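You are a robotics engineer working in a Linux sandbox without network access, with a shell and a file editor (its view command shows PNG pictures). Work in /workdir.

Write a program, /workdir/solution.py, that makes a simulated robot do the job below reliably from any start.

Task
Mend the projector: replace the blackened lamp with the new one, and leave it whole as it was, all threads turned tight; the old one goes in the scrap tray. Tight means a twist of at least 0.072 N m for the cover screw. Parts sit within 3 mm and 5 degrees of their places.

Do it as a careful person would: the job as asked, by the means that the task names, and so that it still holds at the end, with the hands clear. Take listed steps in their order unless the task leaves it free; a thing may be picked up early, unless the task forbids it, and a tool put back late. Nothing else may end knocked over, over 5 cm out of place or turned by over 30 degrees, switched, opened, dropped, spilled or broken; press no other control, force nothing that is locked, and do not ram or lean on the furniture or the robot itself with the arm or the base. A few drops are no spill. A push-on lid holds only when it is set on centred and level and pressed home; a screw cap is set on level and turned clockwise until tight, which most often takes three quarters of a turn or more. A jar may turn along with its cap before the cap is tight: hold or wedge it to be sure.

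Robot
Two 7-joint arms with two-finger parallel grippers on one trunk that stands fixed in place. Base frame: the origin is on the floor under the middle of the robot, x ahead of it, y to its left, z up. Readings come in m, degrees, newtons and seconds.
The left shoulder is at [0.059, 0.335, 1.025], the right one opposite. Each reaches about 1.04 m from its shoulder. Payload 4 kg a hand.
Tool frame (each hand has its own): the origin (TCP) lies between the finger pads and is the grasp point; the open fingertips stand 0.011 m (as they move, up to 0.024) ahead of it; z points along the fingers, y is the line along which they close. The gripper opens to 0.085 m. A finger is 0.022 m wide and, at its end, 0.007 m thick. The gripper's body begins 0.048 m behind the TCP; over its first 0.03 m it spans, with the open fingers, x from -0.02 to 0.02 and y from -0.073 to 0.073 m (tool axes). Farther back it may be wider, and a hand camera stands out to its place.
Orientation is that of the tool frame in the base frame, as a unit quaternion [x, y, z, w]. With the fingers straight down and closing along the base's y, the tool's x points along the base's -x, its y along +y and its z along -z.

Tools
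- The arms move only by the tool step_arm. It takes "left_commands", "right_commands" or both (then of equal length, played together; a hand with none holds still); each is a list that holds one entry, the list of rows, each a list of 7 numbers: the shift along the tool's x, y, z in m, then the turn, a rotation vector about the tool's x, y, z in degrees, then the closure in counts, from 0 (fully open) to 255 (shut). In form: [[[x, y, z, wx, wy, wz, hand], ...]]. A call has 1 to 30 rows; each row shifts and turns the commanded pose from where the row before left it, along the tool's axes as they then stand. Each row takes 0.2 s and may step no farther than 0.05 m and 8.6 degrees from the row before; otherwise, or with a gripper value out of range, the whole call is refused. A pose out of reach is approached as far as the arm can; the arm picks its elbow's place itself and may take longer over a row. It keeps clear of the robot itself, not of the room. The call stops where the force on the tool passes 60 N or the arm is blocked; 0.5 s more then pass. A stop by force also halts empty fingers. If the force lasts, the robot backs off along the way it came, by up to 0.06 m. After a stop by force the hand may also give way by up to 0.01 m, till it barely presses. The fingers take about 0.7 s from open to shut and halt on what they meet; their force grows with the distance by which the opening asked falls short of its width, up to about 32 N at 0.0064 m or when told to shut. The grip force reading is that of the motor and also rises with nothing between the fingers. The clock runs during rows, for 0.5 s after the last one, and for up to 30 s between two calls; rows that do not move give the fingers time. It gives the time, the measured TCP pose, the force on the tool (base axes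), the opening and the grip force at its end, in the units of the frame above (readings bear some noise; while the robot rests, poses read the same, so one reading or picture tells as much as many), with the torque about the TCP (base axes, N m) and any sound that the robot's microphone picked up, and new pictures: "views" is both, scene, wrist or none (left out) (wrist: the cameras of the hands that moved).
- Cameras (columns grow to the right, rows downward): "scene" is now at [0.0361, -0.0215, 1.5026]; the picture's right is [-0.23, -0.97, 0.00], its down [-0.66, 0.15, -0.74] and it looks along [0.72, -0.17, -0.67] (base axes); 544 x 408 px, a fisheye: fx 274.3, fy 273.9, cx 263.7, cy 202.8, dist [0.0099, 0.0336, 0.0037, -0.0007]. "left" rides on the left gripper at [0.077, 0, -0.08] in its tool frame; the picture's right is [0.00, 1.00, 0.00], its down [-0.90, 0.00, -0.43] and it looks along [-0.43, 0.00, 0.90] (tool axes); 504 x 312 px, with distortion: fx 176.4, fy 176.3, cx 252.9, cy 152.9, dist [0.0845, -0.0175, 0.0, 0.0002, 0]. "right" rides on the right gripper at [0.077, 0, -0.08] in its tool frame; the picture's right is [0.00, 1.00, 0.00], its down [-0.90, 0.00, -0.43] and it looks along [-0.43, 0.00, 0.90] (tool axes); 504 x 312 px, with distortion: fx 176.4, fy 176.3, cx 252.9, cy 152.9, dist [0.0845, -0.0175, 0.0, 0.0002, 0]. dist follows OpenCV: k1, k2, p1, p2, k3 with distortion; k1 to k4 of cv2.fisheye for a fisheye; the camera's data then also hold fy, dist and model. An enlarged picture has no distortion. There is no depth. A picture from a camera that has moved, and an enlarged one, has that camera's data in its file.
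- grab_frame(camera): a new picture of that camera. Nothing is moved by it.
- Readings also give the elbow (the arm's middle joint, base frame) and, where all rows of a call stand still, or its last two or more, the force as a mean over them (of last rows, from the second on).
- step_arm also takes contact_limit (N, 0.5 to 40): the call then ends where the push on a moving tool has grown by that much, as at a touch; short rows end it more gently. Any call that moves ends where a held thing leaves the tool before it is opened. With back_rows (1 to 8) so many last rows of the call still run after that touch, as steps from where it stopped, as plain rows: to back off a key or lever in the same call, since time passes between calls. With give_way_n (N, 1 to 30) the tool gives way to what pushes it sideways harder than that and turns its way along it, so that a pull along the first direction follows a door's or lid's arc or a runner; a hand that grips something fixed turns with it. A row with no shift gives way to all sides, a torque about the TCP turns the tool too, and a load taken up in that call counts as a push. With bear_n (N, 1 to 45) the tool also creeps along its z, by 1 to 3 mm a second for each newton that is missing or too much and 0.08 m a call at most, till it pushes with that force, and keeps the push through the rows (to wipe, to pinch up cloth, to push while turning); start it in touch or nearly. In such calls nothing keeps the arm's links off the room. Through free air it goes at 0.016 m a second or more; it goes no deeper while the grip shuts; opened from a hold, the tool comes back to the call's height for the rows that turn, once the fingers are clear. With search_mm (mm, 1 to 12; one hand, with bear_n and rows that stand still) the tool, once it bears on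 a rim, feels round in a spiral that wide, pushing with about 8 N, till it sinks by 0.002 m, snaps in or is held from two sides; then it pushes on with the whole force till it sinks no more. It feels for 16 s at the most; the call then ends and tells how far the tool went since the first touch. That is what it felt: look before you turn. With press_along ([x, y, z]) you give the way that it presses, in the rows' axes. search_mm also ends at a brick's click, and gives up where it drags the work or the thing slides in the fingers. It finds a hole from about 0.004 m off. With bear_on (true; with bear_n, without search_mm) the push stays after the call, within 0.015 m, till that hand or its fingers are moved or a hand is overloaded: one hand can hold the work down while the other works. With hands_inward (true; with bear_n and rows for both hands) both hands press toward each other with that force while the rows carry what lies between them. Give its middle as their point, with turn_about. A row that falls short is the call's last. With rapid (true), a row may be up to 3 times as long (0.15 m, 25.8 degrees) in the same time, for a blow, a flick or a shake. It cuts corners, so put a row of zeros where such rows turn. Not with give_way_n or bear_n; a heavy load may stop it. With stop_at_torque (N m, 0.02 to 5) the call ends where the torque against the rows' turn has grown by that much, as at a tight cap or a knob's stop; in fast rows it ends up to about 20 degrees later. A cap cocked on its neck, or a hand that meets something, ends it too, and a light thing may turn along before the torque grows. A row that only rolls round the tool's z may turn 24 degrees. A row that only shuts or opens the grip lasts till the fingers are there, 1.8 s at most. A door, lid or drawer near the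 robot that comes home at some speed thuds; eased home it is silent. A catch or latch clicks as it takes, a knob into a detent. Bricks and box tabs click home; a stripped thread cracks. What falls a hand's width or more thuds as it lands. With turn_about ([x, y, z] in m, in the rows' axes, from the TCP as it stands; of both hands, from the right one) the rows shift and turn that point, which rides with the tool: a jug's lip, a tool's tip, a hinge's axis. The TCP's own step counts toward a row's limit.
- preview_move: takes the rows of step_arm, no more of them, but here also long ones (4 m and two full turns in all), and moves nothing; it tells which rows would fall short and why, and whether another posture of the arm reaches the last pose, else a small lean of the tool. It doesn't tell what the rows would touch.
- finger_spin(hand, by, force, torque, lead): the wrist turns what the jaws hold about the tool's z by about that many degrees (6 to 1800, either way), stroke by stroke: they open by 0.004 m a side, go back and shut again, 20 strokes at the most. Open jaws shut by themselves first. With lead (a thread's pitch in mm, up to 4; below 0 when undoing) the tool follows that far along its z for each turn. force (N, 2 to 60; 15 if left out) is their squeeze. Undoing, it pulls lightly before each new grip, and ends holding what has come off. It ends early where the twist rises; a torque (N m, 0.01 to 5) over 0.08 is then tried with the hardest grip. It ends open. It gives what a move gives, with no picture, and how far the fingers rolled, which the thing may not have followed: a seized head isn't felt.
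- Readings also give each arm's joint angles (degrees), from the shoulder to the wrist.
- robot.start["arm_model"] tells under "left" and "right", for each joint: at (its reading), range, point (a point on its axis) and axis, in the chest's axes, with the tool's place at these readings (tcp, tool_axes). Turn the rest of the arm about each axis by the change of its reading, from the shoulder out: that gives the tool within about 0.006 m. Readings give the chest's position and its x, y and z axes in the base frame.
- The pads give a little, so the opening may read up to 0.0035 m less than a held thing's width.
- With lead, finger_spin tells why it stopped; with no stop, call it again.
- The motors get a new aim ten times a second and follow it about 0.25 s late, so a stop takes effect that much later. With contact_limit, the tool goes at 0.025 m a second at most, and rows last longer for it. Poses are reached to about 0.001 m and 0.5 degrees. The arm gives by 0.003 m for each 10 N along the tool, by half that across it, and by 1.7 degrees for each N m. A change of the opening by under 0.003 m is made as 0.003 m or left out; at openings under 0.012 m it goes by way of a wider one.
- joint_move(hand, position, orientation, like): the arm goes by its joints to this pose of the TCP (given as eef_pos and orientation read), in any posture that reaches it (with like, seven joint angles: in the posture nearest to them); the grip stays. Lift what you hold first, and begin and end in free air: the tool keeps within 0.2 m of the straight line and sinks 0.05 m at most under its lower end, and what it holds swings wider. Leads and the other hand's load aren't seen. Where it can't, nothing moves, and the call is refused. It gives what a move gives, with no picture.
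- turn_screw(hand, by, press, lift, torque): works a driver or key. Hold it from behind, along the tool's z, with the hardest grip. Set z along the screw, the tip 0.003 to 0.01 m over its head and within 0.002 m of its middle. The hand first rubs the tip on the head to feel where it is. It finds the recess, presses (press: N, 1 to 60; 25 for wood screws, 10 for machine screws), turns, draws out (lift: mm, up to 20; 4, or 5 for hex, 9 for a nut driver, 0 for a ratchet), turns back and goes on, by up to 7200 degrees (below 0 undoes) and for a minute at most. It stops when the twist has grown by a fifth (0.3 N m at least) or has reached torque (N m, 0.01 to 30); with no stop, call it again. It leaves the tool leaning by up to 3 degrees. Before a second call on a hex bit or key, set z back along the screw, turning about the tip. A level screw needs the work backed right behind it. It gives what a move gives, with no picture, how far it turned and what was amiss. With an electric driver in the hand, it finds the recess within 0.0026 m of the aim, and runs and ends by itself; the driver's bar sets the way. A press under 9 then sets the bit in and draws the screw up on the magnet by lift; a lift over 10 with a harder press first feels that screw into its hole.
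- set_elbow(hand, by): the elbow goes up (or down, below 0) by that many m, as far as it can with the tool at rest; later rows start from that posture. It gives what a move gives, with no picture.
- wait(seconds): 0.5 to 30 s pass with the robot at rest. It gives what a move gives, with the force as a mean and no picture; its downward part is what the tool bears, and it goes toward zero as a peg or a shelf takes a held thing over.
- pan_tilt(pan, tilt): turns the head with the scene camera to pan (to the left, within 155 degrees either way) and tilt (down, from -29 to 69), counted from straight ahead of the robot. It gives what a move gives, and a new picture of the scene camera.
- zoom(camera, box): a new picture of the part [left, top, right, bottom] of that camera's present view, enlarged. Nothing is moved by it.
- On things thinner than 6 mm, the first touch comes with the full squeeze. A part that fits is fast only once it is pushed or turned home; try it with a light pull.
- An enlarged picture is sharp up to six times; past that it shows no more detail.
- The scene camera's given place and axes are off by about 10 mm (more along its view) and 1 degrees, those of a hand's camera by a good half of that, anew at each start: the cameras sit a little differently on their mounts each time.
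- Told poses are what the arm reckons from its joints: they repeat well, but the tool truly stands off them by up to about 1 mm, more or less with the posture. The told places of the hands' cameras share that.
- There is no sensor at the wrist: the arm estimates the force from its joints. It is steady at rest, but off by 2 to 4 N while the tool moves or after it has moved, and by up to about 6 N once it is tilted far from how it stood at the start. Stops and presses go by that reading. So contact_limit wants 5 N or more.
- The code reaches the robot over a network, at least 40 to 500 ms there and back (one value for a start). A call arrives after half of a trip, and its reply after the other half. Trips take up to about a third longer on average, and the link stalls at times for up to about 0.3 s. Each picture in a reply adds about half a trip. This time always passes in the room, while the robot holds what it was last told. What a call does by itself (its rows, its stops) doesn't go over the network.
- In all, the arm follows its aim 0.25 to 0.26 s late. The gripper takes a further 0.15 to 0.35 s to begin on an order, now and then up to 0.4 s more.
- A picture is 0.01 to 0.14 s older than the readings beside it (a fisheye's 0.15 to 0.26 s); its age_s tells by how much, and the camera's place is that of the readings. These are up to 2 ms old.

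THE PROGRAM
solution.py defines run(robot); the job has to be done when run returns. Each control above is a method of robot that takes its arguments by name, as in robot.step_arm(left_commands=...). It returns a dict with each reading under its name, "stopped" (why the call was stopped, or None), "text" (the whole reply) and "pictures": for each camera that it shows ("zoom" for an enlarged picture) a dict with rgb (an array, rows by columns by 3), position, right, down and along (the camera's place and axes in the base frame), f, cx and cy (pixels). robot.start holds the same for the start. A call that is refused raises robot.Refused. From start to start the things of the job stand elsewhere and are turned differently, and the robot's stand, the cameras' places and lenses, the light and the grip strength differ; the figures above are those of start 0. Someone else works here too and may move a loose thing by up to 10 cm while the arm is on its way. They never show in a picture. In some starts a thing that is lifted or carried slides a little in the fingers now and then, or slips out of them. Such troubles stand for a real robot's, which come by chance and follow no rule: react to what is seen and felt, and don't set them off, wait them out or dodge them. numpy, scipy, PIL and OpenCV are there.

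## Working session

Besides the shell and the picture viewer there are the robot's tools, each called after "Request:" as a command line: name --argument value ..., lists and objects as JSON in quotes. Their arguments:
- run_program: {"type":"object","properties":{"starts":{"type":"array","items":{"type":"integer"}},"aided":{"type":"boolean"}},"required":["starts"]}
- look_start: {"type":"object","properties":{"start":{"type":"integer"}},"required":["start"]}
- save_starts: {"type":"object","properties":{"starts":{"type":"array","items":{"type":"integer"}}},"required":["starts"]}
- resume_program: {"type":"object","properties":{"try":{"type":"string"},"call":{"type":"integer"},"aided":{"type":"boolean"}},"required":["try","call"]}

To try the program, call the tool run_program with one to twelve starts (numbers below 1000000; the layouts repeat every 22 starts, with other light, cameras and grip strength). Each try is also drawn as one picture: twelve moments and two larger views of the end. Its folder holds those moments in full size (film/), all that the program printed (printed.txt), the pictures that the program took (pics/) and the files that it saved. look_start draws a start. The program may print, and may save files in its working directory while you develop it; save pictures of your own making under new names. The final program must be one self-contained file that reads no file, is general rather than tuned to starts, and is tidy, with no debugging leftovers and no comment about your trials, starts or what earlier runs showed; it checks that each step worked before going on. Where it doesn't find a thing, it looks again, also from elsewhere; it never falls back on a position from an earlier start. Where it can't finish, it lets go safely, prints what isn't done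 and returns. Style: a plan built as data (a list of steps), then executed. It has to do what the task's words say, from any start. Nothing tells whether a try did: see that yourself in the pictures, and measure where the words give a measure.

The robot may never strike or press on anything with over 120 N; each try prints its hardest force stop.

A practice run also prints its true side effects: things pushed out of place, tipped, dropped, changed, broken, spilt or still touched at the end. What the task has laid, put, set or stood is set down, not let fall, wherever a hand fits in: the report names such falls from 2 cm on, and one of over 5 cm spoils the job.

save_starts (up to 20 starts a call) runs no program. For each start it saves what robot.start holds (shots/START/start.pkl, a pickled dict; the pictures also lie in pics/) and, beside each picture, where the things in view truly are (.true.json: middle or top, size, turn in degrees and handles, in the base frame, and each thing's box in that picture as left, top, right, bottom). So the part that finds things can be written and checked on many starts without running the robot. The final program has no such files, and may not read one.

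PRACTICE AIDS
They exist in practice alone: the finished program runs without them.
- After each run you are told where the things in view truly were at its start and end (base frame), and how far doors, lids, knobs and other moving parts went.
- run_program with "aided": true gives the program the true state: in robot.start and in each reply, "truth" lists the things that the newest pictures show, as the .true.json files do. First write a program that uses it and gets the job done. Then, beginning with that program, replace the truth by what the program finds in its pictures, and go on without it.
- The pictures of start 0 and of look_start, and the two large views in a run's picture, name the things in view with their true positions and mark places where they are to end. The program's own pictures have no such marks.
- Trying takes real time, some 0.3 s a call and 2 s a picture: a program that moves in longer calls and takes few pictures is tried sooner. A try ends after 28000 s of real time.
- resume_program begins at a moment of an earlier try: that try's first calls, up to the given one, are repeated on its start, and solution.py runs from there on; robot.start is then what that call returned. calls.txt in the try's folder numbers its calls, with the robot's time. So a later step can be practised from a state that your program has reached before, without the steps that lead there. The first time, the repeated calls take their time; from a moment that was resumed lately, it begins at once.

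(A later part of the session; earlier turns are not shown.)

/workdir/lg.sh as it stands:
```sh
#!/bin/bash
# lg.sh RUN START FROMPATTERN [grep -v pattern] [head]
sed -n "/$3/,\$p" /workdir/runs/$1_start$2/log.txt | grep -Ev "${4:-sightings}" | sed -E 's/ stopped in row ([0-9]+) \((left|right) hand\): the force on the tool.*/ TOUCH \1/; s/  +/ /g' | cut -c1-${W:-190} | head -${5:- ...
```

```bash
cd /workdir; ls runs | tail -60 | tr '\n' ' '; echo; cat dev/hooks.py | head -220
```

```text
050_start6 050_start7 050_start9 051_start0 051_start10 051_start18 051_start6 052_start0 052_start10 052_start18 052_start6 053_start1 053_start10 053_start12 053_start13 053_start16 053_start17 053_start18 053_start19 053_start2 053_start20 053_start21 053_start6 054_start19 055_start19 056_start19 057_start19 058_start19 059_start19 060_start19 061_start19 062_start19 063_start0 063_start1 063_start10 063_start11 063_start2 063_start3 063_start4 063_start5 063_start6 063_start7 063_start8 063_start9 064_start0 065_start0 066_start0 067_start0 068_start0 068_start1 068_start10 068_start13 068_start14 068_start16 068_start2 068_start20 068_start21 068_start3 068_start6 068_start9 


# ======== DEV HOOKS
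import builtins, time, os, traceback
from PIL import Image
np.set_printoptions(precision=4,suppress=True,linewidth=200)
T0=time.time(); STATE={'t':0,'truth':{},'n':0,'calls':0,'last':{}}
def log(*a):
    with open('log.txt','a') as f: builtins.print('%5.0f c%d'%(STATE['t'],STATE['calls']),*a,file=f)
def print(*a): builtins.print(*[str(x)[:110] for x in a]); log(*a)
class Proxy:
    def __init__(s,r): s.r=r; s.start=r.start; s.Refused=r.Refused
    def __getattr__(s,n):
        f=getattr(s.r,n)
        def g(**k):
            try: r=f(**k)
            except s.Refused as e: log('    REFUSED',n,str(e)[:150]); raise
            STATE['calls']+=1; STATE['t']=r.get('t',STATE['t'])
            if 't' in r and 'left_eef_pos' in r: STATE['last']=r
            if r.get('truth'):
                STATE['truth']={}
                for t in r['truth']:
                    if 'centre' in t: STATE['truth'].setdefault(t['name'],[]).append(t)
            if n=='step_arm':
                h='left' if 'left_commands' in k else 'right'
                ex=' | '.join(l for l in r['text'].split('\n') if not l.startswith(('left_','right_','t:','chest','head','right joints','left joints','stopped')))
                o={a:b for a,b in k.items() if 'commands' not in a and a!='press_along'}
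                if VERBOSE or STATE.get('more',0)>0 or r['stopped'] or ex.strip() or 'bear_n' in k:
                    log('   ',h,len(k[h+'_commands'][0]),o,r[h+'_eef_pos'],'F',r[h+'_contact_force'],'T',r[h+'_ft_torque'][2],'w',r[h+'_gripper_width'],'g',r[h+'_grip_force'],'j',[round(a) for a in r[h+'_joint angles']],(r['stopped'] or '')[:70],ex[:200])
            if n=='step_arm': STATE['more']=2 if 'bear_n' in k and len(k[h+'_commands'][0])>10 else STATE.get('more',0)-1
            if n=='joint_move': log('    JOINT_MOVE',r[k['hand']+'_joint angles'])
            if n=='set_elbow': log('    ELBOW',STATE['j'][k['hand']],r[k['hand']+'_joint angles'],r['stopped'])
            if 'left_joint angles' in r: STATE['j']={h:r[h+'_joint angles'] for h in('left','right')}
            if n=='preview_move': log('    preview',r['text'][:120])
            if n=='zoom': STATE['pic']=r['pictures']['zoom']
            return r
        return g
VERBOSE=False
TN={'projector':('projector',(-.0595,0,.0028)),'new lamp':('lamp',(0,0,.0285)),'blackened lamp':('blackened lamp',(0,0,.0285)),'scrap tray':('scrap tray',(0,0,.0125)),'screwdriver':('stubby screwdriver',(-.0028,0,.0477)),'heat shield':('heat shield',(0,0,.033)),'cover':('lamp cover',(0,0,.0358))}
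def versus(part,pose):
    if pose is not None and part.name=='pair of pegs' and 'projector board' in STATE['truth']:
        b=STATE['truth']['projector board'][0]; return 'err %s yaw %.1f/%s'%(((pose[:3,3]-apply(frame([*b['centre'][:2],.76])@turn(b['yaw']*Z),[.0722,.085,0]))*1000).round(1),yaw_of(pose),b['yaw'])
    if pose is not None and part.name=='cover screw':
        c=apply(pose,-.00175*Z); return 'tilt %.0f axis %.0f true %s'%(angle_between(pose[:3,2],Z),bearing(pose[:3,2]),[(((c-t['centre'])*1000).round(1).tolist(),t['yaw'],t['tilt']) for t in STATE['truth'].get('cover screw',[]) if t['tilt']>10 or distance(t['centre'],c)<.02])
    if pose is None or part.name not in TN: return ''
    n,c=TN[part.name]; t=STATE['truth'].get(n)
    if not t: return 'no truth'
    t=t[0]; return 'err %s yaw %.1f/%s tilt %.1f/%s'%(((apply(pose,c)-t['centre'])*1000).round(1),wrapped(yaw_of(pose)),t['yaw'],angle_between(pose[:3,2],Z),t['tilt'])
def keep(view,shapes,pose,tag):
    im=view.raw.copy(); STATE['n']+=1
    if pose is not None:
        for t,_,px,n in outline(view,shapes,pose,5):
            for u in px:
                if abs(u)<3000: cv2.circle(im,(int(round(u.real)),int(round(u.imag))),0,(0,255,0),-1)
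    n='v%03d_%s'%(STATE['n'],tag.replace(' ','')); Image.fromarray(im).save(n+'.jpg',quality=90)
    import pickle; pickle.dump(dict(pic=view.pic,hand=view.hand,camera=view.camera,pose=pose,truth=STATE['truth']),open(n+'.pkl','wb')); return n[:4]
_vi=View.__init__
def vi(s,p,h,m): _vi(s,p,h,m); s.raw=p['rgb']; s.pic=p; STATE['view']=s
View.__init__=vi
_loc=locate
def locate(view,shapes,*a):
    m=_loc(view,shapes,*a); STATE['loc']=(view,shapes,m); STATE['locs']=(STATE.get('locs',[])+[STATE['loc']])[-4:]; return m
_fit=fit
def fit(views,*a,**k):
    m=_fit(views,*a,**k); STATE.setdefault('fits',[]).append(m.score); return m
def wrap(cls,name,after=None,before=None):
    f=getattr(cls,name)
    def g(s,*a,**k):
        if before: before(s,*a)
        r=f(s,*a,**k)
        if after: after(s,r,*a)
        return r
    setattr(cls,name,g)
def a_ex(s,m,arm,part,guess,*a,**k):
    v,sh,_=[l for l in STATE['locs'] if l[2] is m][0]; log('  examine',arm.name,part.name,keep(v,sh,m.pose,part.name),'score %.2f'%m.score,m.pose[:3,3],'d %.2f'%distance(v.eye,m.pose[:3,3]),versus(part,m.pose))
wrap(Bench,'examine',a_ex)
def b_cg(arm): STATE['grip']=arm.grip; STATE['fits']=[]
def a_cg(arm,r):
    v=STATE['view']; D=inverse(STATE['grip'])@arm.grip; p=arm.held
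    log('  grip',p.name,keep(v,p.shapes,v.hand@arm.grip,'grip'),'sc %.2f'%max(STATE['fits']),'moved',((arm.grip-STATE['grip'])[:3,3]*1000).round(1),'turn',turn_of(arm.grip@inverse(STATE['grip'])).round(1),'w',arm.opening,'new',versus(p,v.hand@arm.grip))
wrap(Arm,'check_grip',a_cg,b_cg)
wrap(Head,'calibrate',lambda s,r,sh,p:log('  head',keep(STATE['view'],[],None,'head'),(s.mount[:3,3]*1000).round(1),turn_of(s.mount).round(2),'%.2f'%STATE['fits'][-1]))
wrap(Bench,'check_seat',lambda s,r,arm,part:log('  seat',part.name,keep(STATE['view'],part.shapes,part.pose,'seat'),np.round(STATE['fits'][-3:],2),versus(part,part.pose)))
wrap(Job,'swivel_driver',lambda s,r,arm,sl:log('  swivelled',arm.name,'slant %.1f'%slant_of(arm.grip),'tip',arm.grip[:3,3],'handle',apply(arm.grip,.0775*Z),'w',arm.opening,'g',arm.squeeze))
wrap(Job,'drive',lambda s,r,arm,screw,way:log('  DRIVEN',s.screws.index(screw),'%.0f'%screw.driven,'bit %.0f'%s.bit))
wrap(Arm,'calibrate',lambda s,r:log('  mount',s.name,((inverse(CAMERA_MOUNT)@s.mount)[:3,3]*1000).round(1),turn_of(inverse(CAMERA_MOUNT)@s.mount).round(2),'%.2f'%STATE['fits'][-1]))
_si=sightings
def sightings(views,part,*a):
    t=time.time(); r=_si(views,part,*a); log('  sightings',part.name,'%.1fs'%(time.time()-t),keep(views[-1],part.shapes,r[0].pose if r else None,'wide'),[(round(m.score,2),apply(m.pose,part.middle).round(3).tolist()) for m in r[:3]],versus(part,r[0].pose) if r else ''); return r
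def hand(arm,p): return '%s %s tilt %.0f posture %s'%(arm.name,p[:3,3],angle_between(p[:3,2],-Z),np.round(arm.posture(p),3))
_ap=Bench.approach
def ap(s,thing,plan,look):
    def p():
        o=plan(); log('  plan',thing.name,'cost %.1f'%o.cost,hand(o.arm,o.pose if not o.arm.held else o.pose@inverse(o.arm.grip))); return o
    return _ap(s,thing,p,look)
Bench.approach=ap
wrap(Bench,'take',lambda s,arm,part,*a:log('  taken',part.name,'w',arm.opening,'g',STATE['last'][arm.name+'_grip_force'],'j',STATE['last'][arm.name+'_joint angles']))
wrap(Bench,'free_places',lambda s,r,part,*a:log('  spots',keep(STATE['view'],[],None,'spots'),len(r),list(dict.fromkeys(tuple(apply(p,part.middle)[:2].round(2).tolist()) for p in r))))
wrap(Bench,'push_home',lambda s,r,arm,home,p:log('  home',((arm.pose@arm.grip-home)[:3,3]*1000).round(1)),lambda s,arm,home,p:log('  touched',((arm.pose@arm.grip-home)[:3,3]*1000).round(1),hand(arm,arm.pose)))
def tscrew(job,screw):
    h=job.hole_of(screw); return [(t['yaw'],t['tilt'],t['foot_top_z'][1],((np.array(t['centre'])-h)[:2]*1000).round(1).tolist()) for t in STATE['truth'].get('cover screw',[]) if distance(t['centre'][:2],h[:2])<.02]
def a_sl(s,r,screw):
    v,sh,m=STATE['loc']; log('  slots',s.screws.index(screw),keep(v,sh,m.pose,'slots'),'score %.2f'%m.score,'bearing %.1f'%((r+yaw_of(s.projector.pose))%90),'off',((m.pose[:2,3]-s.hole_of(screw)[:2])*1000).round(1),'true',[t[0]%90 for t in tscrew(s,screw)],tscrew(s,screw))
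wrap(Job,'slots_of',a_sl)
wrap(Job,'spin',lambda s,r,screw,way,st:log('  spin',s.screws.index(screw),way,len(st),'height %.1f hold %s seated %.1f'%(r[0]*1000,r[1],screw.seated*1000)))
def tscrews(at): return [(((np.array(t['centre'])-at)*1000).round(1).tolist(),t['yaw'],t['tilt']) for t in STATE['truth'].get('cover screw',[]) if distance(t['centre'],at)<.03]
def a_sh(s,m,arm,shapes,pose,*a):
    if shapes is CROSS: return
    v,sh,_=STATE['loc']; tag='head' if shapes is HEAD_TOP else 'mouth'; log('  '+tag,keep(v,sh,m.pose,tag),'score %.2f'%m.score,'off',((m.pose-pose)[:3,3]*1000).round(1),'true',tscrews(apply(m.pose,-.00175*Z)))
wrap(Job,'see',a_sh)
wrap(Bench,'note_table',None,lambda s,h:log('  table %.4f was %.4f'%(h,s.table)))
wrap(Job,'take_screw',lambda s,arm,*a:log('  pinched w',arm.opening,'g',STATE['last'][arm.name+'_grip_force'],hand(arm,arm.pose)))
_td=Arm.touch_down
def td(arm,*a):
    r=_td(arm,*a); j=STATE['job']
    if isinstance(arm.held,Screw):
        P=arm.pose@arm.grip; log('  screw at',[((P-k.mouth)[:3,3]*1000).round(1).tolist() for k in(arm.held.hole,arm.held.peg) if distance(P[:3,3],k.mouth[:3,3])<.03],'tilt %.1f'%angle_between(P[:3,2],Z))
    return r
Arm.touch_down=td
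import pickle,base64,zlib
PARTS=['projector','leaflet','tray','driver','new_lamp','old_lamp','shield','cover','pegs']
class Pk(pickle.Pickler):
    def persistent_id(s,o):
        j=STATE['job']
        if o is j.arms[0].robot: return 'robot'
        for n in PARTS:
            if o is getattr(j,n): return n
        for i,a in enumerate(j.arms):
            if o is a: return 'arm%d'%i
        for n in list(globals()):
            if n.startswith('BY_') and o is globals()[n]: return n
        for i,c in enumerate(j.screws):
            for k,v in(('',c),('.hole',c.hole),('.peg',c.peg)):
                if o is v: return 'screws[%d]%s'%(i,k)
def snapshot(job,name):
    import io
    d=dict(job={k:v for k,v in vars(job).items() if k not in PARTS+['arms','parts','screws','head']},head=job.head.mount,screws=[{k:v for k,v in vars(s).items() if k in('socket','slots','driven','seated','pose','origin','lost_at')} for s in job.screws],
      arms=[{k:({a:b for a,b in v.items() if a!='rgb'} if k=='lens' else v) for k,v in vars(a).items() if k!='chain'} for a in job.arms],
      parts={n:{k:v for k,v in vars(getattr(job,n)).items() if k in('pose','origin','lost_at','give')} for n in PARTS},calls=STATE['calls'],v=1)
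    f=io.BytesIO(); Pk(f).dump(d); open('snap_%s_c%d.pkl'%(name,STATE['calls']),'wb').write(f.getvalue())
def restore(job,blob):
    import io
    class U(pickle.Unpickler):
        def persistent_load(s,n): return job.arms[0].robot if n=='robot' else job.arms[int(n[3])] if n.startswith('arm') else globals()[n] if n.startswith('BY_') else eval('job.'+n,dict(job=job))
    d=U(io.BytesIO(blob)).load(); vars(job).update(d['job']); job.head.mount=d['head']
    for s,v in zip(job.screws,d['screws']): vars(s).update(v)
    for a,v in zip(job.arms,d['arms']): vars(a).update(v)
    for n,v in d['parts'].items(): vars(getattr(job,n)).update(v)
    STATE['calls']=d['calls']
    for c in job.screws:
        if c.socket: c.pose=c.socket.thing.pose@c.socket.places[0]
        elif c.pose is None and not job.holder(c) and d.get('v',0)<1 and globals().get('LOST_IN'): c.lost_at=getattr(c,LOST_IN).mouth[:3,3]
MODEL={'arm_model': {'left': {'at': [-12.52, 21.29, -35.29, 82.82, 12.2, 79.58, 156.92], 'range': [[-175.0, 175.0], [-126.0, 126.0], [-175.0, 175.0], [2.0, 145.0], [-175.0, 175.0], [-117.0, 117.0], [-175.0, 175.0]], 'point': [[0.06, 0.33, -0.1284], [0.0588, 0.3352, 0.0], [0.132, 0.358, 0.196], [0.2043, 0.3688, 0.3934], [0.3908, 0.2824, 0.3577], [0.4866, 0.2414, 0.3389], [0.4869, 0.2407, 0.1715]], 'axis': [[0.0, 0.0, -1.0], [-0.2168, 0.9762, 0.0], [0.3544, 0.0787, 0.9318], [0.3486, 0.9135, -0.2098], [0.9052, -0.3862, -0.1775], [0.3921, 0.9199, -0.0019], [0.0024, -0.003, -1.0]], 'slides': [False, False, False, False, False, False, False], 'tcp': [0.4873, 0.2403, 0.0294], 'tool_axes': [[-1.0, 0.0001, -0.0024], [0.0001, 1.0, -0.0031], [0.0024, -0.003, -1.0]]}, 'right': {'at': [1.68, 16.34, -32.42, 79.4, 8.65, 86.79, 146.54], 'range': [[-175.0, 175.0], [-126.0, 126.0], [-175.0, 175.0], [2.0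, 145.0], [-175.0, 175.0], [-117.0, 117.0], [-175.0, 175.0]], 'point': [[0.06, -0.33, -0.1284], [0.0602, -0.3354, 0.0], [0.1195, -0.34, 0.2019], [0.1752, -0.333, 0.4047], [0.3452, -0.2127, 0.3938], [0.4333, -0.1542, 0.3878], [0.433, -0.154, 0.2203]], 'axis': [[0.0, 0.0, 1.0], [-0.0293, 0.9996, 0.0], [-0.2811, -0.0082, -0.9596], [-0.5389, 0.8287, 0.1508], [-0.8322, -0.5516, 0.0569], [-0.5524, 0.8336, 0.0006], [0.001, 0.0, 1.0]], 'slides': [False, False, False, False, False, False, False], 'tcp': [0.4329, -0.154, 0.0783], 'tool_axes': [[-1.0, -0.0014, 0.001], [-0.0014, 1.0, 0.0], [-0.001, 0.0, -1.0]]}}}
RESUME=None; EXPERIMENT=None
_ji=Job.__init__
def ji(s,robot):
    if RESUME:
        r=robot.pan_tilt(pan=0,tilt=45); r.update(MODEL); r['pictures'].update(left=None,right=None); robot.start=r
    _ji(s,robot); STATE['job']=s
    if RESUME:
        restore(s,zlib.decompress(base64.b64decode(RESUME))); STATE['calls']+=1
        for a in s.arms: a.read(r)
Job.__init__=ji
_run=run
def run(robot):
    global PLAN
    def mk(i,st):
        def act(job,*a):
            log('STEP',i,st.task,'real %.0f'%(time.time()-T0)); snapshot(job,'%02d'%i)
            try: getattr(job,st.action.__name__)(*a)
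            except (Trouble,robot.Refused) as e: log('TROUBLE',e,[f.name for f in traceback.extract_tb(e.__traceback__) if f.name!='g'][1:]); snapshot(job,'trouble'); raise
        return st._replace(action=act)
    PLAN=[mk(i,s) for i,s in enumerate(PLAN) if KEEP(i)]
    try:
        _run(Proxy(robot))
        if EXPERIMENT: EXPERIMENT(STATE['job'])
    except Exception as e: log(traceback.format_exc()); builtins.print('CRASH',repr(e)[:100])
    log('END real %.0f'%(time.time()-T0))
KEEP=lambda i:True
_sp=specks
def specks(view,size):
    r=_sp(view,size); raw=view.raw; view.raw=raw.copy()
    for m,p in r:
        if m: cv2.circle(view.raw,(int(p.real),int(p.imag)),size+3,(0,255,0)); cv2.putText(view.raw,'%.2f'%m,(int(p.real)+size+3,int(p.imag)),0,.4,(255,255,0))
    tr=[view.project(t['centre']) for t in STATE['truth'].get('cover screw',[]) if t['tilt']>10]
    log('  specks',keep(view,[],None,'specks'),size,[round(float(m),2) for m,p in sorted(r,key=lambda x:-x[0])[:5]],'true',[[round(float(m),2) for m,p in r if abs(p-t)<size] for t in tr if view.shows(t)]); return r

_pl=Arm.play
def pl(arm,rows,**o):
    r=_pl(arm,rows,**o); j=STATE['job']
    if arm.held is j.driver and (o or STATE.get('o')):
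        tip=apply(arm.pose,arm.grip[:3,3]); hs=[j.hole_of(c)+HEAD_HEIGHT*Z for c in j.screws]; h=min(hs,key=lambda h:distance(h,tip))
        if distance(h,tip)<.01: log('      tip',((tip-h)*1000).round(1),'heading %.0f'%bearing(arm.pose[:3,0]))
    STATE['o']=o
    return r
Arm.play=pl
```

```bash
cd /workdir; sed -n 80,98p src_old_067/50_job.py; sed -n 205,232p src_old_067/50_job.py; sed -n 372,381p src_old_067/50_job.py; sed -n 428,520p src_old_067/50_job.py
```

```text
                return
            self.move_to_free_spot(part)
        raise Trouble(f"the {part.name} cannot be stood up within reach")

    def drive_screws(self, way):
        """Turn both screws with the driver, till their slots are seen to have gone round far enough."""
        leads = list(LEADS)
        while True:
            self.put_driver_back()
            to_do = [screw for screw in self.screws if not self.is_driven(screw, way)]
            if not to_do:
                return
            if not leads:
                raise Trouble("the driver does not turn the screws")
            arm, lead = self.take_driver(), leads.pop(0)
            for screw in to_do:
                self.drive(arm, screw, way, lead)

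    def undo_screw(self, number):
            if self.can_carry(part, None, places):
                break
        return places

    def take_driver(self):
        """Pick up the screwdriver; first move the new lamp away, if it stands too close for the fingers."""
        self.find(self.driver)
        self.find(self.new_lamp)
        if level_distance(self.new_lamp.centre, apply(self.driver.pose, BY_HANDLE.height * Z)) < 0.08:
            self.move_to_free_spot(self.new_lamp)
        arm = self.take(self.driver, None, [])
        if self.driver_home is None:
            self.driver_home = self.driver.origin
        return arm

    def put_driver_back(self):
        """Lay it where it was found; if it has swung in the fingers, one end may have to touch down first."""
        home = self.driver_home
        if home is not None:
            handle, across = apply(home, BY_HANDLE.height * Z), unit(np.cross(home[:3, 2], Z))
            places = [turned_about(home, handle, tilt * across) for tilt in (0, 6, -6, 12, 18)]
            self.find(self.driver)
            if not self.can_carry(self.driver, None, places):
                self.carry(self.driver, None, self.halfway_places(self.driver, self.driver.stances[0], lambda _: places))
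            self.carry(self.driver, None, places)
            self.driver_home = None

    # The screws.
            raise Trouble("the slots of the screw cannot be made out")
        return yaw_of(inverse(self.projector.pose) @ match.pose)

    def is_driven(self, screw, way):
        if way * screw.driven < ENOUGH_TURN:
            before, screw.slots = screw.slots, self.slots_of(screw)
            if before is not None:
                screw.driven += way * (wrapped(way * (screw.slots - before) - 30, 90) + 30)
        return way * screw.driven >= ENOUGH_TURN

        return height, kept_hold

    def driver_over(self, arm, screw, heading, lift):
        """The pose of a hand with that heading whose driver stands upright, that far over the screw."""
        hand = pointing(heading, 68)
        hand = turn(swing_between(hand[:3, :3] @ arm.grip[:3, 2], Z)) @ hand
        return shifted(hand, self.hole_of(screw) + (HEAD_HEIGHT + lift) * Z - apply(hand, arm.grip[:3, 3]))

    def short_of_cover(self, arm, heading):
        """The pose in which a hand with that heading has a good look at the cover."""
        hand = pointing(heading, 35)
        eye = apply(self.projector.pose, COVER_TOP * Z) - 0.2 * hand[:3, 2]
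        return shifted(hand, eye - apply(hand, arm.mount[:3, 3]))

    def swing_room(self, arm, screw, gateway, entry):
        """The headings that the hand can go round to from the entry, in rising order, and the joints at each."""
        def is_clear(heading):
            hand = self.driver_over(arm, screw, heading, 0)
            boxes = apply(hand, [shape.box for shape in HAND])
            return (arm.side * apply(hand, -WRIST_TO_TCP * Z)[1] > -0.15 and arm.posture(hand).reach < 0.72
                    and clearance(boxes, obstacles) > 0.002)

        obstacles, lookout, room = self.obstacles(), self.short_of_cover(arm, entry), {}
        way_in = line(arm.chain.pose(gateway), lookout, 0.02)
        way_in += line(lookout, self.driver_over(arm, screw, entry, 0), 0.01)
        course = arm.chain.course(gateway, way_in, 5)
        for step in (-3, 3) if len(course) == len(way_in) else ():
            headings = list(takewhile(is_clear, entry + step * np.arange(40)))
            poses = (self.driver_over(arm, screw, heading, 0) for heading in headings)
            room.update(zip(headings, arm.chain.course(course[-1], poses, 5)))
        return np.array(sorted(room)), np.array([room[heading] for heading in sorted(room)])

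    def best_swing(self, arm, screw, way, lead):
        """The swing that takes the driver into the slots and farthest on, with the least haste in the joints."""
        radial, swings = arm.bearing_to(self.hole_of(screw)), []
        aligned = radial + wrapped(yaw_of(self.projector.pose) + screw.slots + BIT_OFFSET - radial, 90)
        for gateway, offset in product(GATEWAYS, (0, -25, 25)):
            pose = arm.chain.pose(gateway)
            entry = radial + bearing(pose[:3, 2]) - arm.bearing_to(pose[:3, 3]) + offset
            headings, joints = self.swing_room(arm, screw, gateway, entry)
            for fits in aligned + np.array([-90, 0, 90]) if len(headings) else ():
                start, end = np.clip([fits - way * lead, fits + way * min(45, 65 - lead)], *headings[[0, -1]])
                if way * (fits - start) > -3 and way * (end - fits) > 8:
                    haste = abs(np.diff(joints[abs(2 * headings - start - end) < abs(end - start) + 6], axis=0)).max()
                    merit = way * (end - fits) + min(way * (fits - start), 10) - haste - 0.02 * abs(start - entry)
                    swings.append(Swing(merit, gateway, entry, start, end - start))
        if not swings:
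            raise Trouble("there is no room to swing the driver round the screw")
        return max(swings, key=lambda swing: swing.merit)

    def drive(self, arm, screw, way, lead):
        """Set the upright driver on the screw, rub its tip into the recess, and swing the hand round it."""
        def go_round(heading):
            arm.play(arm.rows(arc(arm.pose, self.hole_of(screw), wrapped(heading - bearing(arm.pose[:3, 2])), 5)))

        arm.check_grip()
        _, gateway, entry, start, angle = self.best_swing(arm, screw, way, lead)
        expected, lookout = self.projector.pose, self.short_of_cover(arm, entry)
        arm.turn_joints(gateway)
        arm.move(lookout)
        self.confirm(arm, self.projector)
        if not (is_near(expected, self.projector.pose, 0.012, 10) and arm.is_at(lookout, 0.02, 6)):
            raise Trouble("the projector is not where it was seen")
        arm.move(self.driver_over(arm, screw, entry, 0.025))
        try:
            go_round(start)
            arm.check_grip()
            arm.move(self.driver_over(arm, screw, start, 0.008))
            arm.settle(self.driver_over(arm, screw, start, 0.004))
            pressing = arm.pressing(6)
            arm.touch_down(0.01, 5)
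            tip = apply(arm.pose, arm.grip[:3, 3])
            rub = [shifted(arm.pose, MM * apply(turn(start * Z), at)) for at in RUB]
            arm.play(arm.still() * 2 + arm.rows(rub), **pressing)
            swing = arc(arm.pose, tip, angle, 2.5)
            arm.play(arm.rows(swing[:len(arm.chain.course(arm.joints, swing, 2))]), **pressing)
            arm.play(arm.rows(arc(arm.pose, tip, -way * 5, 2.5)))
        finally:
            arm.feel_to(shifted(arm.pose, 0.012 * Z), 0.002, 30)
            arm.move(shifted(arm.pose, 0.02 * Z))
            go_round(entry)
            arm.move(lookout)
```

```bash
cd /workdir; for s in 0 1 2 3 4 5 6 7 8 9 10 11; do echo "== $s: $(tail -n 1 runs/063_start$s/log.txt | cut -c1-60)"; grep -h "TROUBLE" runs/063_start$s/log.txt | cut -c1-170 | head -9; done
```

```text
== 0:  1769 c935 END real 2223
 1053 c567 TROUBLE the fingertips do not come down beside the screw ['run_screw_in', 'move_screw', 'take_screw']
 1323 c707 TROUBLE the fingertips do not come down beside the screw ['run_screw_in', 'move_screw', 'take_screw']
== 1:   248 c163 END real 418
  168 c105 TROUBLE the screwdriver slipped out of the fingers ['drive_screws', 'take_driver', 'take', 'feel_to', 'play', 'read']
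  220 c143 TROUBLE the screwdriver slipped out of the fingers ['drive_screws', 'drive', 'turn_joints', 'joint_move', 'read']
  234 c153 TROUBLE no hand can take the screwdriver to its place ['drive_screws', 'put_driver_back', 'carry', 'take', 'seize', 'ap', 'approach', 'p', 'plan', 'cheapest']
  236 c155 TROUBLE no hand can take the screwdriver to its place ['drive_screws', 'put_driver_back', 'carry', 'take', 'seize', 'ap', 'approach', 'p', 'plan', 'cheapest']
== 2:  2059 c1117 END real 2538
== 3:  2088 c1202 END real 2530
  151 c103 TROUBLE the screwdriver slipped out of the fingers ['drive_screws', 'drive', 'turn_joints', 'joint_move', 'read']
 1135 c641 TROUBLE the heat shield slipped out of the fingers ['fit_part', 'carry', 'take', 'move', 'play', 'read']
 2029 c1169 TROUBLE the screwdriver slipped out of the fingers ['drive_screws', 'drive', 'turn_joints', 'joint_move', 'read']
 2069 c1190 TROUBLE no hand can take the screwdriver to its place ['drive_screws', 'put_driver_back', 'carry', 'take', 'seize', 'ap', 'approach', 'p', 'plan', 'cheapest']
 2072 c1192 TROUBLE no hand can take the screwdriver to its place ['drive_screws', 'put_driver_back', 'carry', 'take', 'seize', 'ap', 'approach', 'p', 'plan', 'cheapest']
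 2076 c1194 TROUBLE no hand can take the screwdriver to its place ['drive_screws', 'put_driver_back', 'carry', 'take', 'seize', 'ap', 'approach', 'p', 'plan', 'cheapest']
== 4:  2028 c1148 END real 2447
 1273 c689 TROUBLE the cover screw slipped out of the fingers ['run_screw_in', 'move_screw', 'insert_screw', 'ap', 'approach', 'go', 'travel', 'move', 'play', 'read']
 1811 c1026 TROUBLE the screwdriver slipped out of the fingers ['drive_screws', 'take_driver', 'take', 'move', 'play', 'read']
== 5:  1394 c821 END real 1727
 1315 c771 TROUBLE the fingertips do not come down beside the screw ['run_screw_in', 'move_screw', 'take_screw']
 1338 c786 TROUBLE the fingertips do not come down beside the screw ['run_screw_in', 'move_screw', 'take_screw']
 1360 c801 TROUBLE the fingertips do not come down beside the screw ['run_screw_in', 'move_screw', 'take_screw']
 1384 c816 TROUBLE the fingertips do not come down beside the screw ['run_screw_in', 'move_screw', 'take_screw']
== 6:  1700 c997 END real 2035
 1052 c606 TROUBLE the fingertips do not come down beside the screw ['run_screw_in', 'move_screw', 'take_screw']
 1423 c827 TROUBLE the screw is not in its hole ['run_screw_in', 'move_screw', 'check_socket']
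 1641 c962 TROUBLE the fingertips do not come down beside the screw ['run_screw_in', 'move_screw', 'take_screw']
 1664 c977 TROUBLE the fingertips do not come down beside the screw ['run_screw_in', 'move_screw', 'take_screw']
 1688 c992 TROUBLE the fingertips do not come down beside the screw ['run_screw_in', 'move_screw', 'take_screw']
== 7:  1276 c623 END real 1492
 1180 c571 TROUBLE the fingertips do not come down beside the screw ['run_screw_in', 'move_screw', 'take_screw']
 1207 c587 TROUBLE the fingers did not get the screw ['run_screw_in', 'move_screw', 'take_screw']
 1235 c602 TROUBLE the fingertips do not come down beside the screw ['run_screw_in', 'move_screw', 'take_screw']
 1263 c618 TROUBLE the fingers did not get the screw ['run_screw_in', 'move_screw', 'take_screw']
== 8:  3795 c2193 END real 3998
  735 c396 TROUBLE the cover slipped out of the fingers ['set_aside', 'carry', 'put', 'go', 'travel', 'move', 'play', 'read']
 1874 c1018 TROUBLE the screwdriver slipped out of the fingers ['drive_screws', 'put_driver_back', 'carry', 'put', 'go', 'travel', 'move', 'play', 'read']
 2223 c1204 TROUBLE the screwdriver slipped out of the fingers ['drive_screws', 'put_driver_back', 'carry', 'put', 'go', 'travel', 'move', 'play', 'read']
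 2487 c1369 TROUBLE found no screwdriver ['drive_screws', 'put_driver_back', 'find', 'search']
 2735 c1532 TROUBLE found no screwdriver ['drive_screws', 'put_driver_back', 'find', 'search']
== 9:  1654 c914 END real 2056
== 10:   763 c482 END real 923
  337 c194 TROUBLE the screwdriver slipped out of the fingers ['drive_screws', 'drive', 'turn_joints', 'joint_move', 'read']
  563 c351 TROUBLE found no screwdriver ['drive_screws', 'put_driver_back', 'find', 'search']
  747 c472 TROUBLE no hand can take the screwdriver to its place ['drive_screws', 'put_driver_back', 'carry', 'take', 'seize', 'ap', 'approach', 'p', 'plan', 'cheapest']
  750 c474 TROUBLE no hand can take the screwdriver to its place ['drive_screws', 'put_driver_back', 'carry', 'take', 'seize', 'ap', 'approach', 'p', 'plan', 'cheapest']
== 11:  1714 c1054 END real 2037
 1273 c726 TROUBLE the screw is not in its hole ['run_screw_in', 'move_screw', 'check_socket']
 1613 c998 TROUBLE the fingertips do not come down beside the screw ['run_screw_in', 'move_screw', 'take_screw']
 1675 c1047 TROUBLE no hand can take the screw to its place ['run_screw_in', 'move_screw', 'take_screw', 'ap', 'approach', 'p', 'plan', 'cheapest']
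 1714 c1054 TROUBLE no hand can take the screw to its place ['run_screw_in', 'move_screw', 'lay_screw', 'take_screw', 'ap', 'approach', 'p', 'plan', 'cheapest']
```

```bash
cd /workdir; for s in 0 2 3 4 5 6 7 8 9 11; do echo "== $s"; grep -h "STEP.*\(break\|tighten\)\|  slots\|taken screwdriver" runs/063_start$s/log.txt | awk '{ if ($3=="slots") printf "s%s:%s ", $4, $9; else if ($3=="taken") printf "| TAKE "; else printf "\n %s ", $5 }' | cut -c1-260; echo; done
```

```text
== 0

 break s0:7.9 s1:8.0 | TAKE | TAKE s0:43.3 s1:42.9 s0:61.8 s0:61.4 s1:35.2 s1:33.9 
 tighten s0:61.8 s1:34.1 | TAKE | TAKE s0:19.8 s1:82.8 

== 2

 break s0:14.4 s1:14.3 | TAKE | TAKE s0:14.3 s1:40.0 | TAKE | TAKE s0:38.4 s0:28.4 s0:28.2 s1:41.0 s1:41.3 
 tighten s0:29.7 s1:41.3 | TAKE | TAKE s0:27.9 s1:79.6 | TAKE | TAKE s0:78.2 

== 3

 break s0:62.1 s1:62.5 | TAKE 
 break | TAKE s0:62.3 s1:62.7 | TAKE | TAKE s0:8.5 s1:62.8 | TAKE | TAKE s1:89.6 s0:42.4 s0:40.0 s0:38.7 s0:37.6 s1:27.8 s1:27.0 
 tighten s0:41.8 s1:27.0 | TAKE 
 tighten 
 tighten 
 tighten 

== 4

 break s0:4.9 s1:4.9 | TAKE | TAKE s0:41.6 s1:41.1 s0:22.5 s0:20.6 s1:68.3 s1:67.0 
 tighten s0:21.8 s1:68.0 
 tighten s0:22.0 s1:66.8 | TAKE | TAKE s0:62.7 s1:16.1 

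== 5

 break s0:79.8 s1:79.5 | TAKE | TAKE s0:25.3 s1:79.7 | TAKE | TAKE s1:23.1 s0:78.7 s0:79.0 

== 6

 break s0:63.5 s1:63.6 | TAKE | TAKE s0:3.6 s1:3.3 s0:19.8 s0:88.6 s0:84.0 s0:83.6 

== 7

 break s0:20.9 s1:20.7 | TAKE | TAKE s0:55.7 s1:53.4 

== 8

 break s0:11.9 s1:11.5 | TAKE | TAKE s0:48.1 s1:47.9 s0:25.2 s0:24.5 s1:14.6 s1:14.3 
 tighten s0:25.0 s1:14.1 | TAKE | TAKE s0:66.6 s1:14.2 | TAKE | TAKE 
 tighten | TAKE s1:14.3 | TAKE | TAKE s1:13.9 | TAKE | TAKE 
 tighten 
 tighten 

== 9

 break s0:73.5 s1:73.0 | TAKE | TAKE s0:18.8 s1:19.6 s0:33.6 s0:32.6 s1:44.3 s1:42.5 
 tighten s0:33.1 s1:43.2 | TAKE | TAKE s0:83.0 s1:0.9 

== 11

 break s0:79.9 s1:79.7 | TAKE | TAKE s0:27.4 s1:21.1 s0:17.5 s0:16.8 
```

View /workdir/start0/pics/000_scene.png

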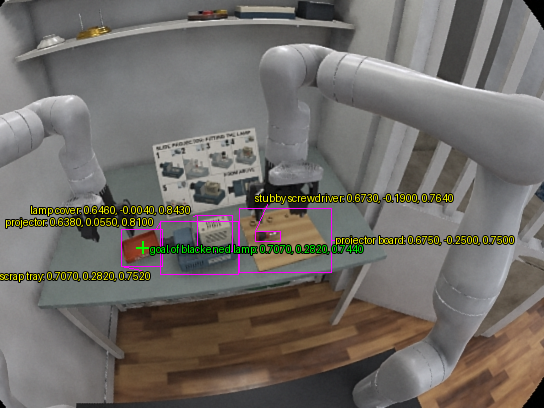

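```bash
cd /workdir; ls runs/068_start0 | head -80 | tr '\n' ' '; W=220 ./lg.sh 068 0 'STEP 4' 'NOTHING' 70
```

```text
calls.txt film film.png log.txt pics printed.txt snap_00_c0.pkl snap_01_c8.pkl snap_02_c71.pkl snap_03_c71.pkl snap_04_c124.pkl snap_04_c143.pkl snap_04_c150.pkl snap_04_c71.pkl snap_trouble_c122.pkl snap_trouble_c141.pkl snap_trouble_c148.pkl snap_trouble_c155.pkl solution.py v001_wide.jpg v001_wide.pkl v002_wide.jpg v002_wide.pkl v003_projector.jpg v003_projector.pkl v004_projector.jpg v004_projector.pkl v005_head.jpg v005_head.pkl v006_wide.jpg v006_wide.pkl v007_wide.jpg v007_wide.pkl v008_scraptray.jpg v008_scraptray.pkl v009_scraptray.jpg v009_scraptray.pkl v010_wide.jpg v010_wide.pkl v011_screwdriver.jpg v011_screwdriver.pkl v012_screwdriver.jpg v012_screwdriver.pkl v013_wide.jpg v013_wide.pkl v014_newlamp.jpg v014_newlamp.pkl v015_newlamp.jpg v015_newlamp.pkl v016_wide.jpg v016_wide.pkl v017_pairofpegs.jpg v017_pairofpegs.pkl v018_pairofpegs.jpg v018_pairofpegs.pkl v019_screwdriver.jpg v019_screwdriver.pkl v020_grip.jpg v020_grip.pkl v021_grip.jpg v021_grip.pkl v022_grip.jpg v022_grip.pkl v023_grip.jpg v023_grip.pkl v024_grip.jpg v024_grip.pkl v025_grip.jpg v025_grip.pkl v026_grip.jpg v026_grip.pkl v027_grip.jpg v027_grip.pkl v028_grip.jpg v028_grip.pkl v029_grip.jpg v029_grip.pkl v030_grip.jpg v030_grip.pkl  106 c71 STEP 4 break the cover screws loose real 202
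 106 c71 plan screwdriver cost 0.4 right [ 0.6675 -0.1575 0.7792] tilt 15 posture [ 0.655 62.35 15.401 68.444 -113.733]
 118 c75 ELBOW [41.2, 62.9, 54.0, 52.4, -31.7, 81.2, -87.4] [27.4, 56.4, 12.8, 51.4, 3.8, 76.6, -105.3] None
 118 c76 examine right screwdriver v019 score 0.77 [ 0.6768 -0.2359 0.7554] d 0.21 err [-0.9 1. -0.4] yaw 95.7/-84.0 tilt 83.5/0
 132 c85 taken screwdriver w 0.0356 g 31.3 j [28.0, 56.8, 13.8, 51.1, 3.2, 76.4, -105.3]
 132 c86 grip screwdriver v020 sc 0.87 moved [ 0.4 0.3 -0.9] turn [-0. 0.3 0.9] w 0.0356 new err [-1.2 1.2 -0.4] yaw 94.8/-84.0 tilt 83.7/0
 144 c90 right 30 {'contact_limit': 6} [0.617, -0.1663, 0.8314] F [0.3, 2.6, -0.8] T 0.45 w 0.0356 g 31.6 j [-20, 75, -24, 58, -38, 83, -51] TOUCH 20
 146 c91 right 4 {'bear_n': 15.239999999999995} [0.6174, -0.1667, 0.8313] F [-3.1, 0.1, 14.6] T 0.41 w 0.0356 g 31.3 j [-20, 76, -24, 57, -38, 84, -51] 
 148 c92 right 5 {'bear_n': 15.239999999999997} [0.6144, -0.1591, 0.8339] F [-3.5, 5.2, 16.4] T 0.16 w 0.0356 g 31.6 j [-15, 65, -20, 65, -34, 75, -54] 
 160 c93 right 5 {'bear_n': 15.239999999999997} [0.6166, -0.1642, 0.8355] F [-5.0, 1.4, 15.2] T 0.0 w 0.0349 g 31.7 j [-8, 56, -13, 70, -28, 66, -62] 
 162 c94 right 5 {'bear_n': 15.239999999999997} [0.6145, -0.1564, 0.8365] F [-3.1, 6.0, 13.5] T 0.11 w 0.034 g 32.0 j [3, 50, -6, 74, -20, 60, -70] 
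 167 c95 right 5 {'bear_n': 15.239999999999997} [0.6151, -0.1563, 0.8334] F [-1.3, 6.0, 12.3] T -0.16 w 0.034 g 31.7 j [17, 47, 5, 75, -10, 57, -84] 
 170 c96 right 5 {'bear_n': 15.239999999999997} [0.6118, -0.1534, 0.8243] F [-0.8, 5.7, 6.5] T -0.12 w 0.034 g 31.5 j [30, 50, 14, 74, 0, 58, -96] 
 171 c98 grip screwdriver v021 sc 0.77 moved [38.8 -0.8 -7. ] turn [ 0.6 29.3 -1.4] w 0.034 new err [-0.9 2.2 -0.6] yaw 106.2/-75.0 tilt 29.5/49
 182 c102 right 30 {'contact_limit': 6} [0.6141, -0.1565, 0.8364] F [-0.7, 2.6, 0.3] T 0.08 w 0.034 g 31.8 j [7, 49, -1, 74, -22, 61, -71] TOUCH 19
 183 c103 right 4 {'bear_n': 17.46} [0.6143, -0.1561, 0.8363] F [-4.1, 1.0, 16.7] T 0.08 w 0.034 g 31.6 j [7, 50, 0, 73, -22, 61, -71] 
 185 c104 right 5 {'bear_n': 17.46} [0.6145, -0.1512, 0.8361] F [-1.9, 7.0, 15.5] T -0.04 w 0.034 g 31.5 j [11, 49, 2, 73, -18, 60, -75] 
 186 c105 right 5 {'bear_n': 17.46} [0.6151, -0.1554, 0.8343] F [-0.3, 7.4, 14.0] T -0.07 w 0.034 g 31.7 j [17, 48, 6, 74, -14, 58, -80] 
 188 c106 right 5 {'bear_n': 17.46} [0.6142, -0.1523, 0.832] F [0.0, 7.1, 16.0] T 0.12 w 0.034 g 31.8 j [22, 48, 10, 74, -11, 59, -85] 
 190 c107 right 5 {'bear_n': 17.46} [0.6125, -0.154, 0.828] F [-1.4, 7.2, 16.0] T 0.16 w 0.034 g 31.9 j [27, 49, 14, 74, -7, 59, -89] 
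 192 c108 right 5 {'bear_n': 17.46} [0.6121, -0.1535, 0.8213] F [-1.0, 5.9, 11.1] T 0.06 w 0.034 g 31.3 j [32, 50, 17, 74, -4, 58, -94] 
 194 c111 grip screwdriver v022 sc 0.78 moved [43.7 -0.1 -5.8] turn [ 0.3 33. -0.7] w 0.034 new err [-0.2 2.4 0.9] yaw 106.9/-76.0 tilt 33.0/45
 204 c115 right 30 {'contact_limit': 6} [0.6151, -0.1565, 0.8355] F [1.6, 2.3, 0.0] T 0.18 w 0.034 g 32.3 j [6, 51, 1, 72, -26, 64, -67] TOUCH 18
 206 c116 right 4 {'bear_n': 16.599999999999998} [0.6155, -0.1566, 0.8355] F [-1.5, 1.8, 15.4] T 0.18 w 0.034 g 31.3 j [6, 51, 1, 72, -26, 64, -67] 
 208 c117 right 5 {'bear_n': 16.599999999999998} [0.6152, -0.1526, 0.8348] F [-0.5, 6.7, 11.9] T 0.03 w 0.034 g 31.7 j [11, 49, 4, 73, -23, 61, -72] 
 210 c118 right 5 {'bear_n': 16.599999999999998} [0.6148, -0.1539, 0.8328] F [-0.4, 6.9, 12.5] T 0.07 w 0.034 g 31.7 j [16, 48, 8, 74, -18, 60, -76] 
 211 c119 right 5 {'bear_n': 16.599999999999998} [0.6143, -0.1548, 0.8299] F [-1.2, 7.9, 13.6] T 0.06 w 0.034 g 31.5 j [22, 49, 12, 73, -14, 60, -82] 
 213 c120 right 5 {'bear_n': 16.599999999999998} [0.6135, -0.1542, 0.8248] F [-1.4, 7.0, 12.1] T 0.19 w 0.034 g 31.7 j [28, 49, 16, 74, -10, 59, -87] 
 215 c121 right 5 {'bear_n': 16.599999999999998} [0.6129, -0.1539, 0.8149] F [-0.4, 3.9, 7.3] T 0.15 w 0.034 g 31.5 j [33, 51, 20, 73, -6, 59, -92] 
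 216 c122 TROUBLE the screwdriver does not swivel in the fingers ['drive_screws', 'ready_driver', 'swivel_driver']
 220 c124 STEP 4 break the cover screws loose real 506
 220 c125 grip screwdriver v023 sc 0.82 moved [48.3 0.4 -6.7] turn [-0.2 38.4 0.7] w 0.034 new err [-0.5 2.3 -2.2] yaw 106.1/-76.0 tilt 38.8/38
 230 c128 right 30 {'contact_limit': 6} [0.6151, -0.1603, 0.8343] F [0.5, 3.8, 1.0] T 0.34 w 0.034 g 32.3 j [4, 52, 4, 72, -34, 67, -60] TOUCH 20
 231 c129 right 4 {'bear_n': 18.46} [0.6155, -0.1601, 0.8342] F [-3.7, 2.2, 17.9] T 0.34 w 0.034 g 31.7 j [4, 52, 4, 71, -34, 67, -61] 
 233 c130 right 5 {'bear_n': 18.46} [0.6158, -0.155, 0.8334] F [-2.4, 7.4, 16.3] T 0.08 w 0.034 g 31.9 j [10, 50, 7, 73, -30, 64, -65] 
 234 c131 right 5 {'bear_n': 18.46} [0.6153, -0.1562, 0.8308] F [-2.8, 9.4, 16.3] T 0.22 w 0.034 g 31.9 j [17, 49, 12, 74, -25, 62, -71] 
 236 c132 right 5 {'bear_n': 18.46} [0.6153, -0.1589, 0.825] F [-0.4, 6.7, 11.3] T 0.11 w 0.034 g 32.4 j [23, 49, 16, 75, -20, 59, -77] 
 238 c133 right 5 {'bear_n': 18.46} [0.6135, -0.1582, 0.8108] F [-0.5, 5.4, 7.8] T 0.18 w 0.034 g 31.3 j [29, 51, 20, 75, -16, 57, -82] 
 240 c134 right 5 {'bear_n': 18.46} [0.6139, -0.1545, 0.7961] F [-1.1, 2.7, 6.6] T 0.06 w 0.034 g 32.0 j [35, 54, 25, 74, -12, 57, -88] 
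 241 c136 grip screwdriver v024 sc 0.64 moved [-12.7 -0.5 -17.7] turn [ 0. -18.5 0.2] w 0.034 new err [-6. 23.1 -7.2] yaw 106.2/-76.0 tilt 18.7/23
 260 c141 TROUBLE the screwdriver's tip does not meet the board ['drive_screws', 'ready_driver', 'swivel_driver']
 264 c143 STEP 4 break the cover screws loose real 557
 264 c144 grip screwdriver v025 sc 0.66 moved [ 9.6 -0.3 3.6] turn [-0. 6.9 0.4] w 0.034 new err [ -5.1 -14. -12.7] yaw -103.7/75.0 tilt 6.9/10
 279 c148 TROUBLE the screwdriver's tip does not meet the board ['drive_screws', 'ready_driver', 'swivel_driver']
 283 c150 STEP 4 break the cover screws loose real 576
 283 c151 grip screwdriver v026 sc 0.67 moved [-1.3 -0.3 -0.6] turn [-0. -1. 0.5] w 0.034 new err [ -6.3 -16.2 -11.2] yaw -104.6/74.0 tilt 1.0/13
 298 c155 TROUBLE the screwdriver's tip does not meet the board ['drive_screws', 'ready_driver', 'swivel_driver']
 298 c155 Could not break the cover screws loose: the screwdriver's tip does not meet the board.
 302 c158 grip screwdriver v027 sc 0.72 moved [-2.5 -0.2 -0.8] turn [-0. -1.7 0.4] w 0.034 new err [ -6.1 -17.2 -11.4] yaw -104.9/74.0 tilt 1.8/13
 324 c165 grip screwdriver v028 sc 0.64 moved [1.3 0.1 0.6] turn [-0.1 1. 0.1] w 0.034 new err [ -3.5 17.4 -12.2] yaw 104.6/-76.0 tilt 1.0/12
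 342 c172 grip screwdriver v029 sc 0.66 moved [-1.5 0.2 -0.6] turn [-0. -1.1 -0.1] w 0.034 new err [ -4.1 18.8 -11.7] yaw 105.1/-76.0 tilt 1.0/12
 361 c179 grip screwdriver v030 sc 0.66 moved [-1.5 -0.1 -0.7] turn [-0.1 -1.2 0.4] w 0.034 new err [ -3.9 18.9 -13.1] yaw 104.7/-76.0 tilt 1.1/12
 376 c183 Could not put away what is held: the screwdriver's tip does not meet the board.
 382 c184 right 30 {'contact_limit': 6} [0.6174, -0.1949, 0.7787] F [0.1, 0.9, 2.9] T 0.03 w 0.034 g 32.1 j [40, 58, 26, 74, 5, 56, -102] TOUCH 24
 396 c190 Not done: break the cover screws loose; lay the screwdriver down; tighten the cover screws; put the screwdriver back; slide the projector back to its place.
 396 c190 END real 689
```

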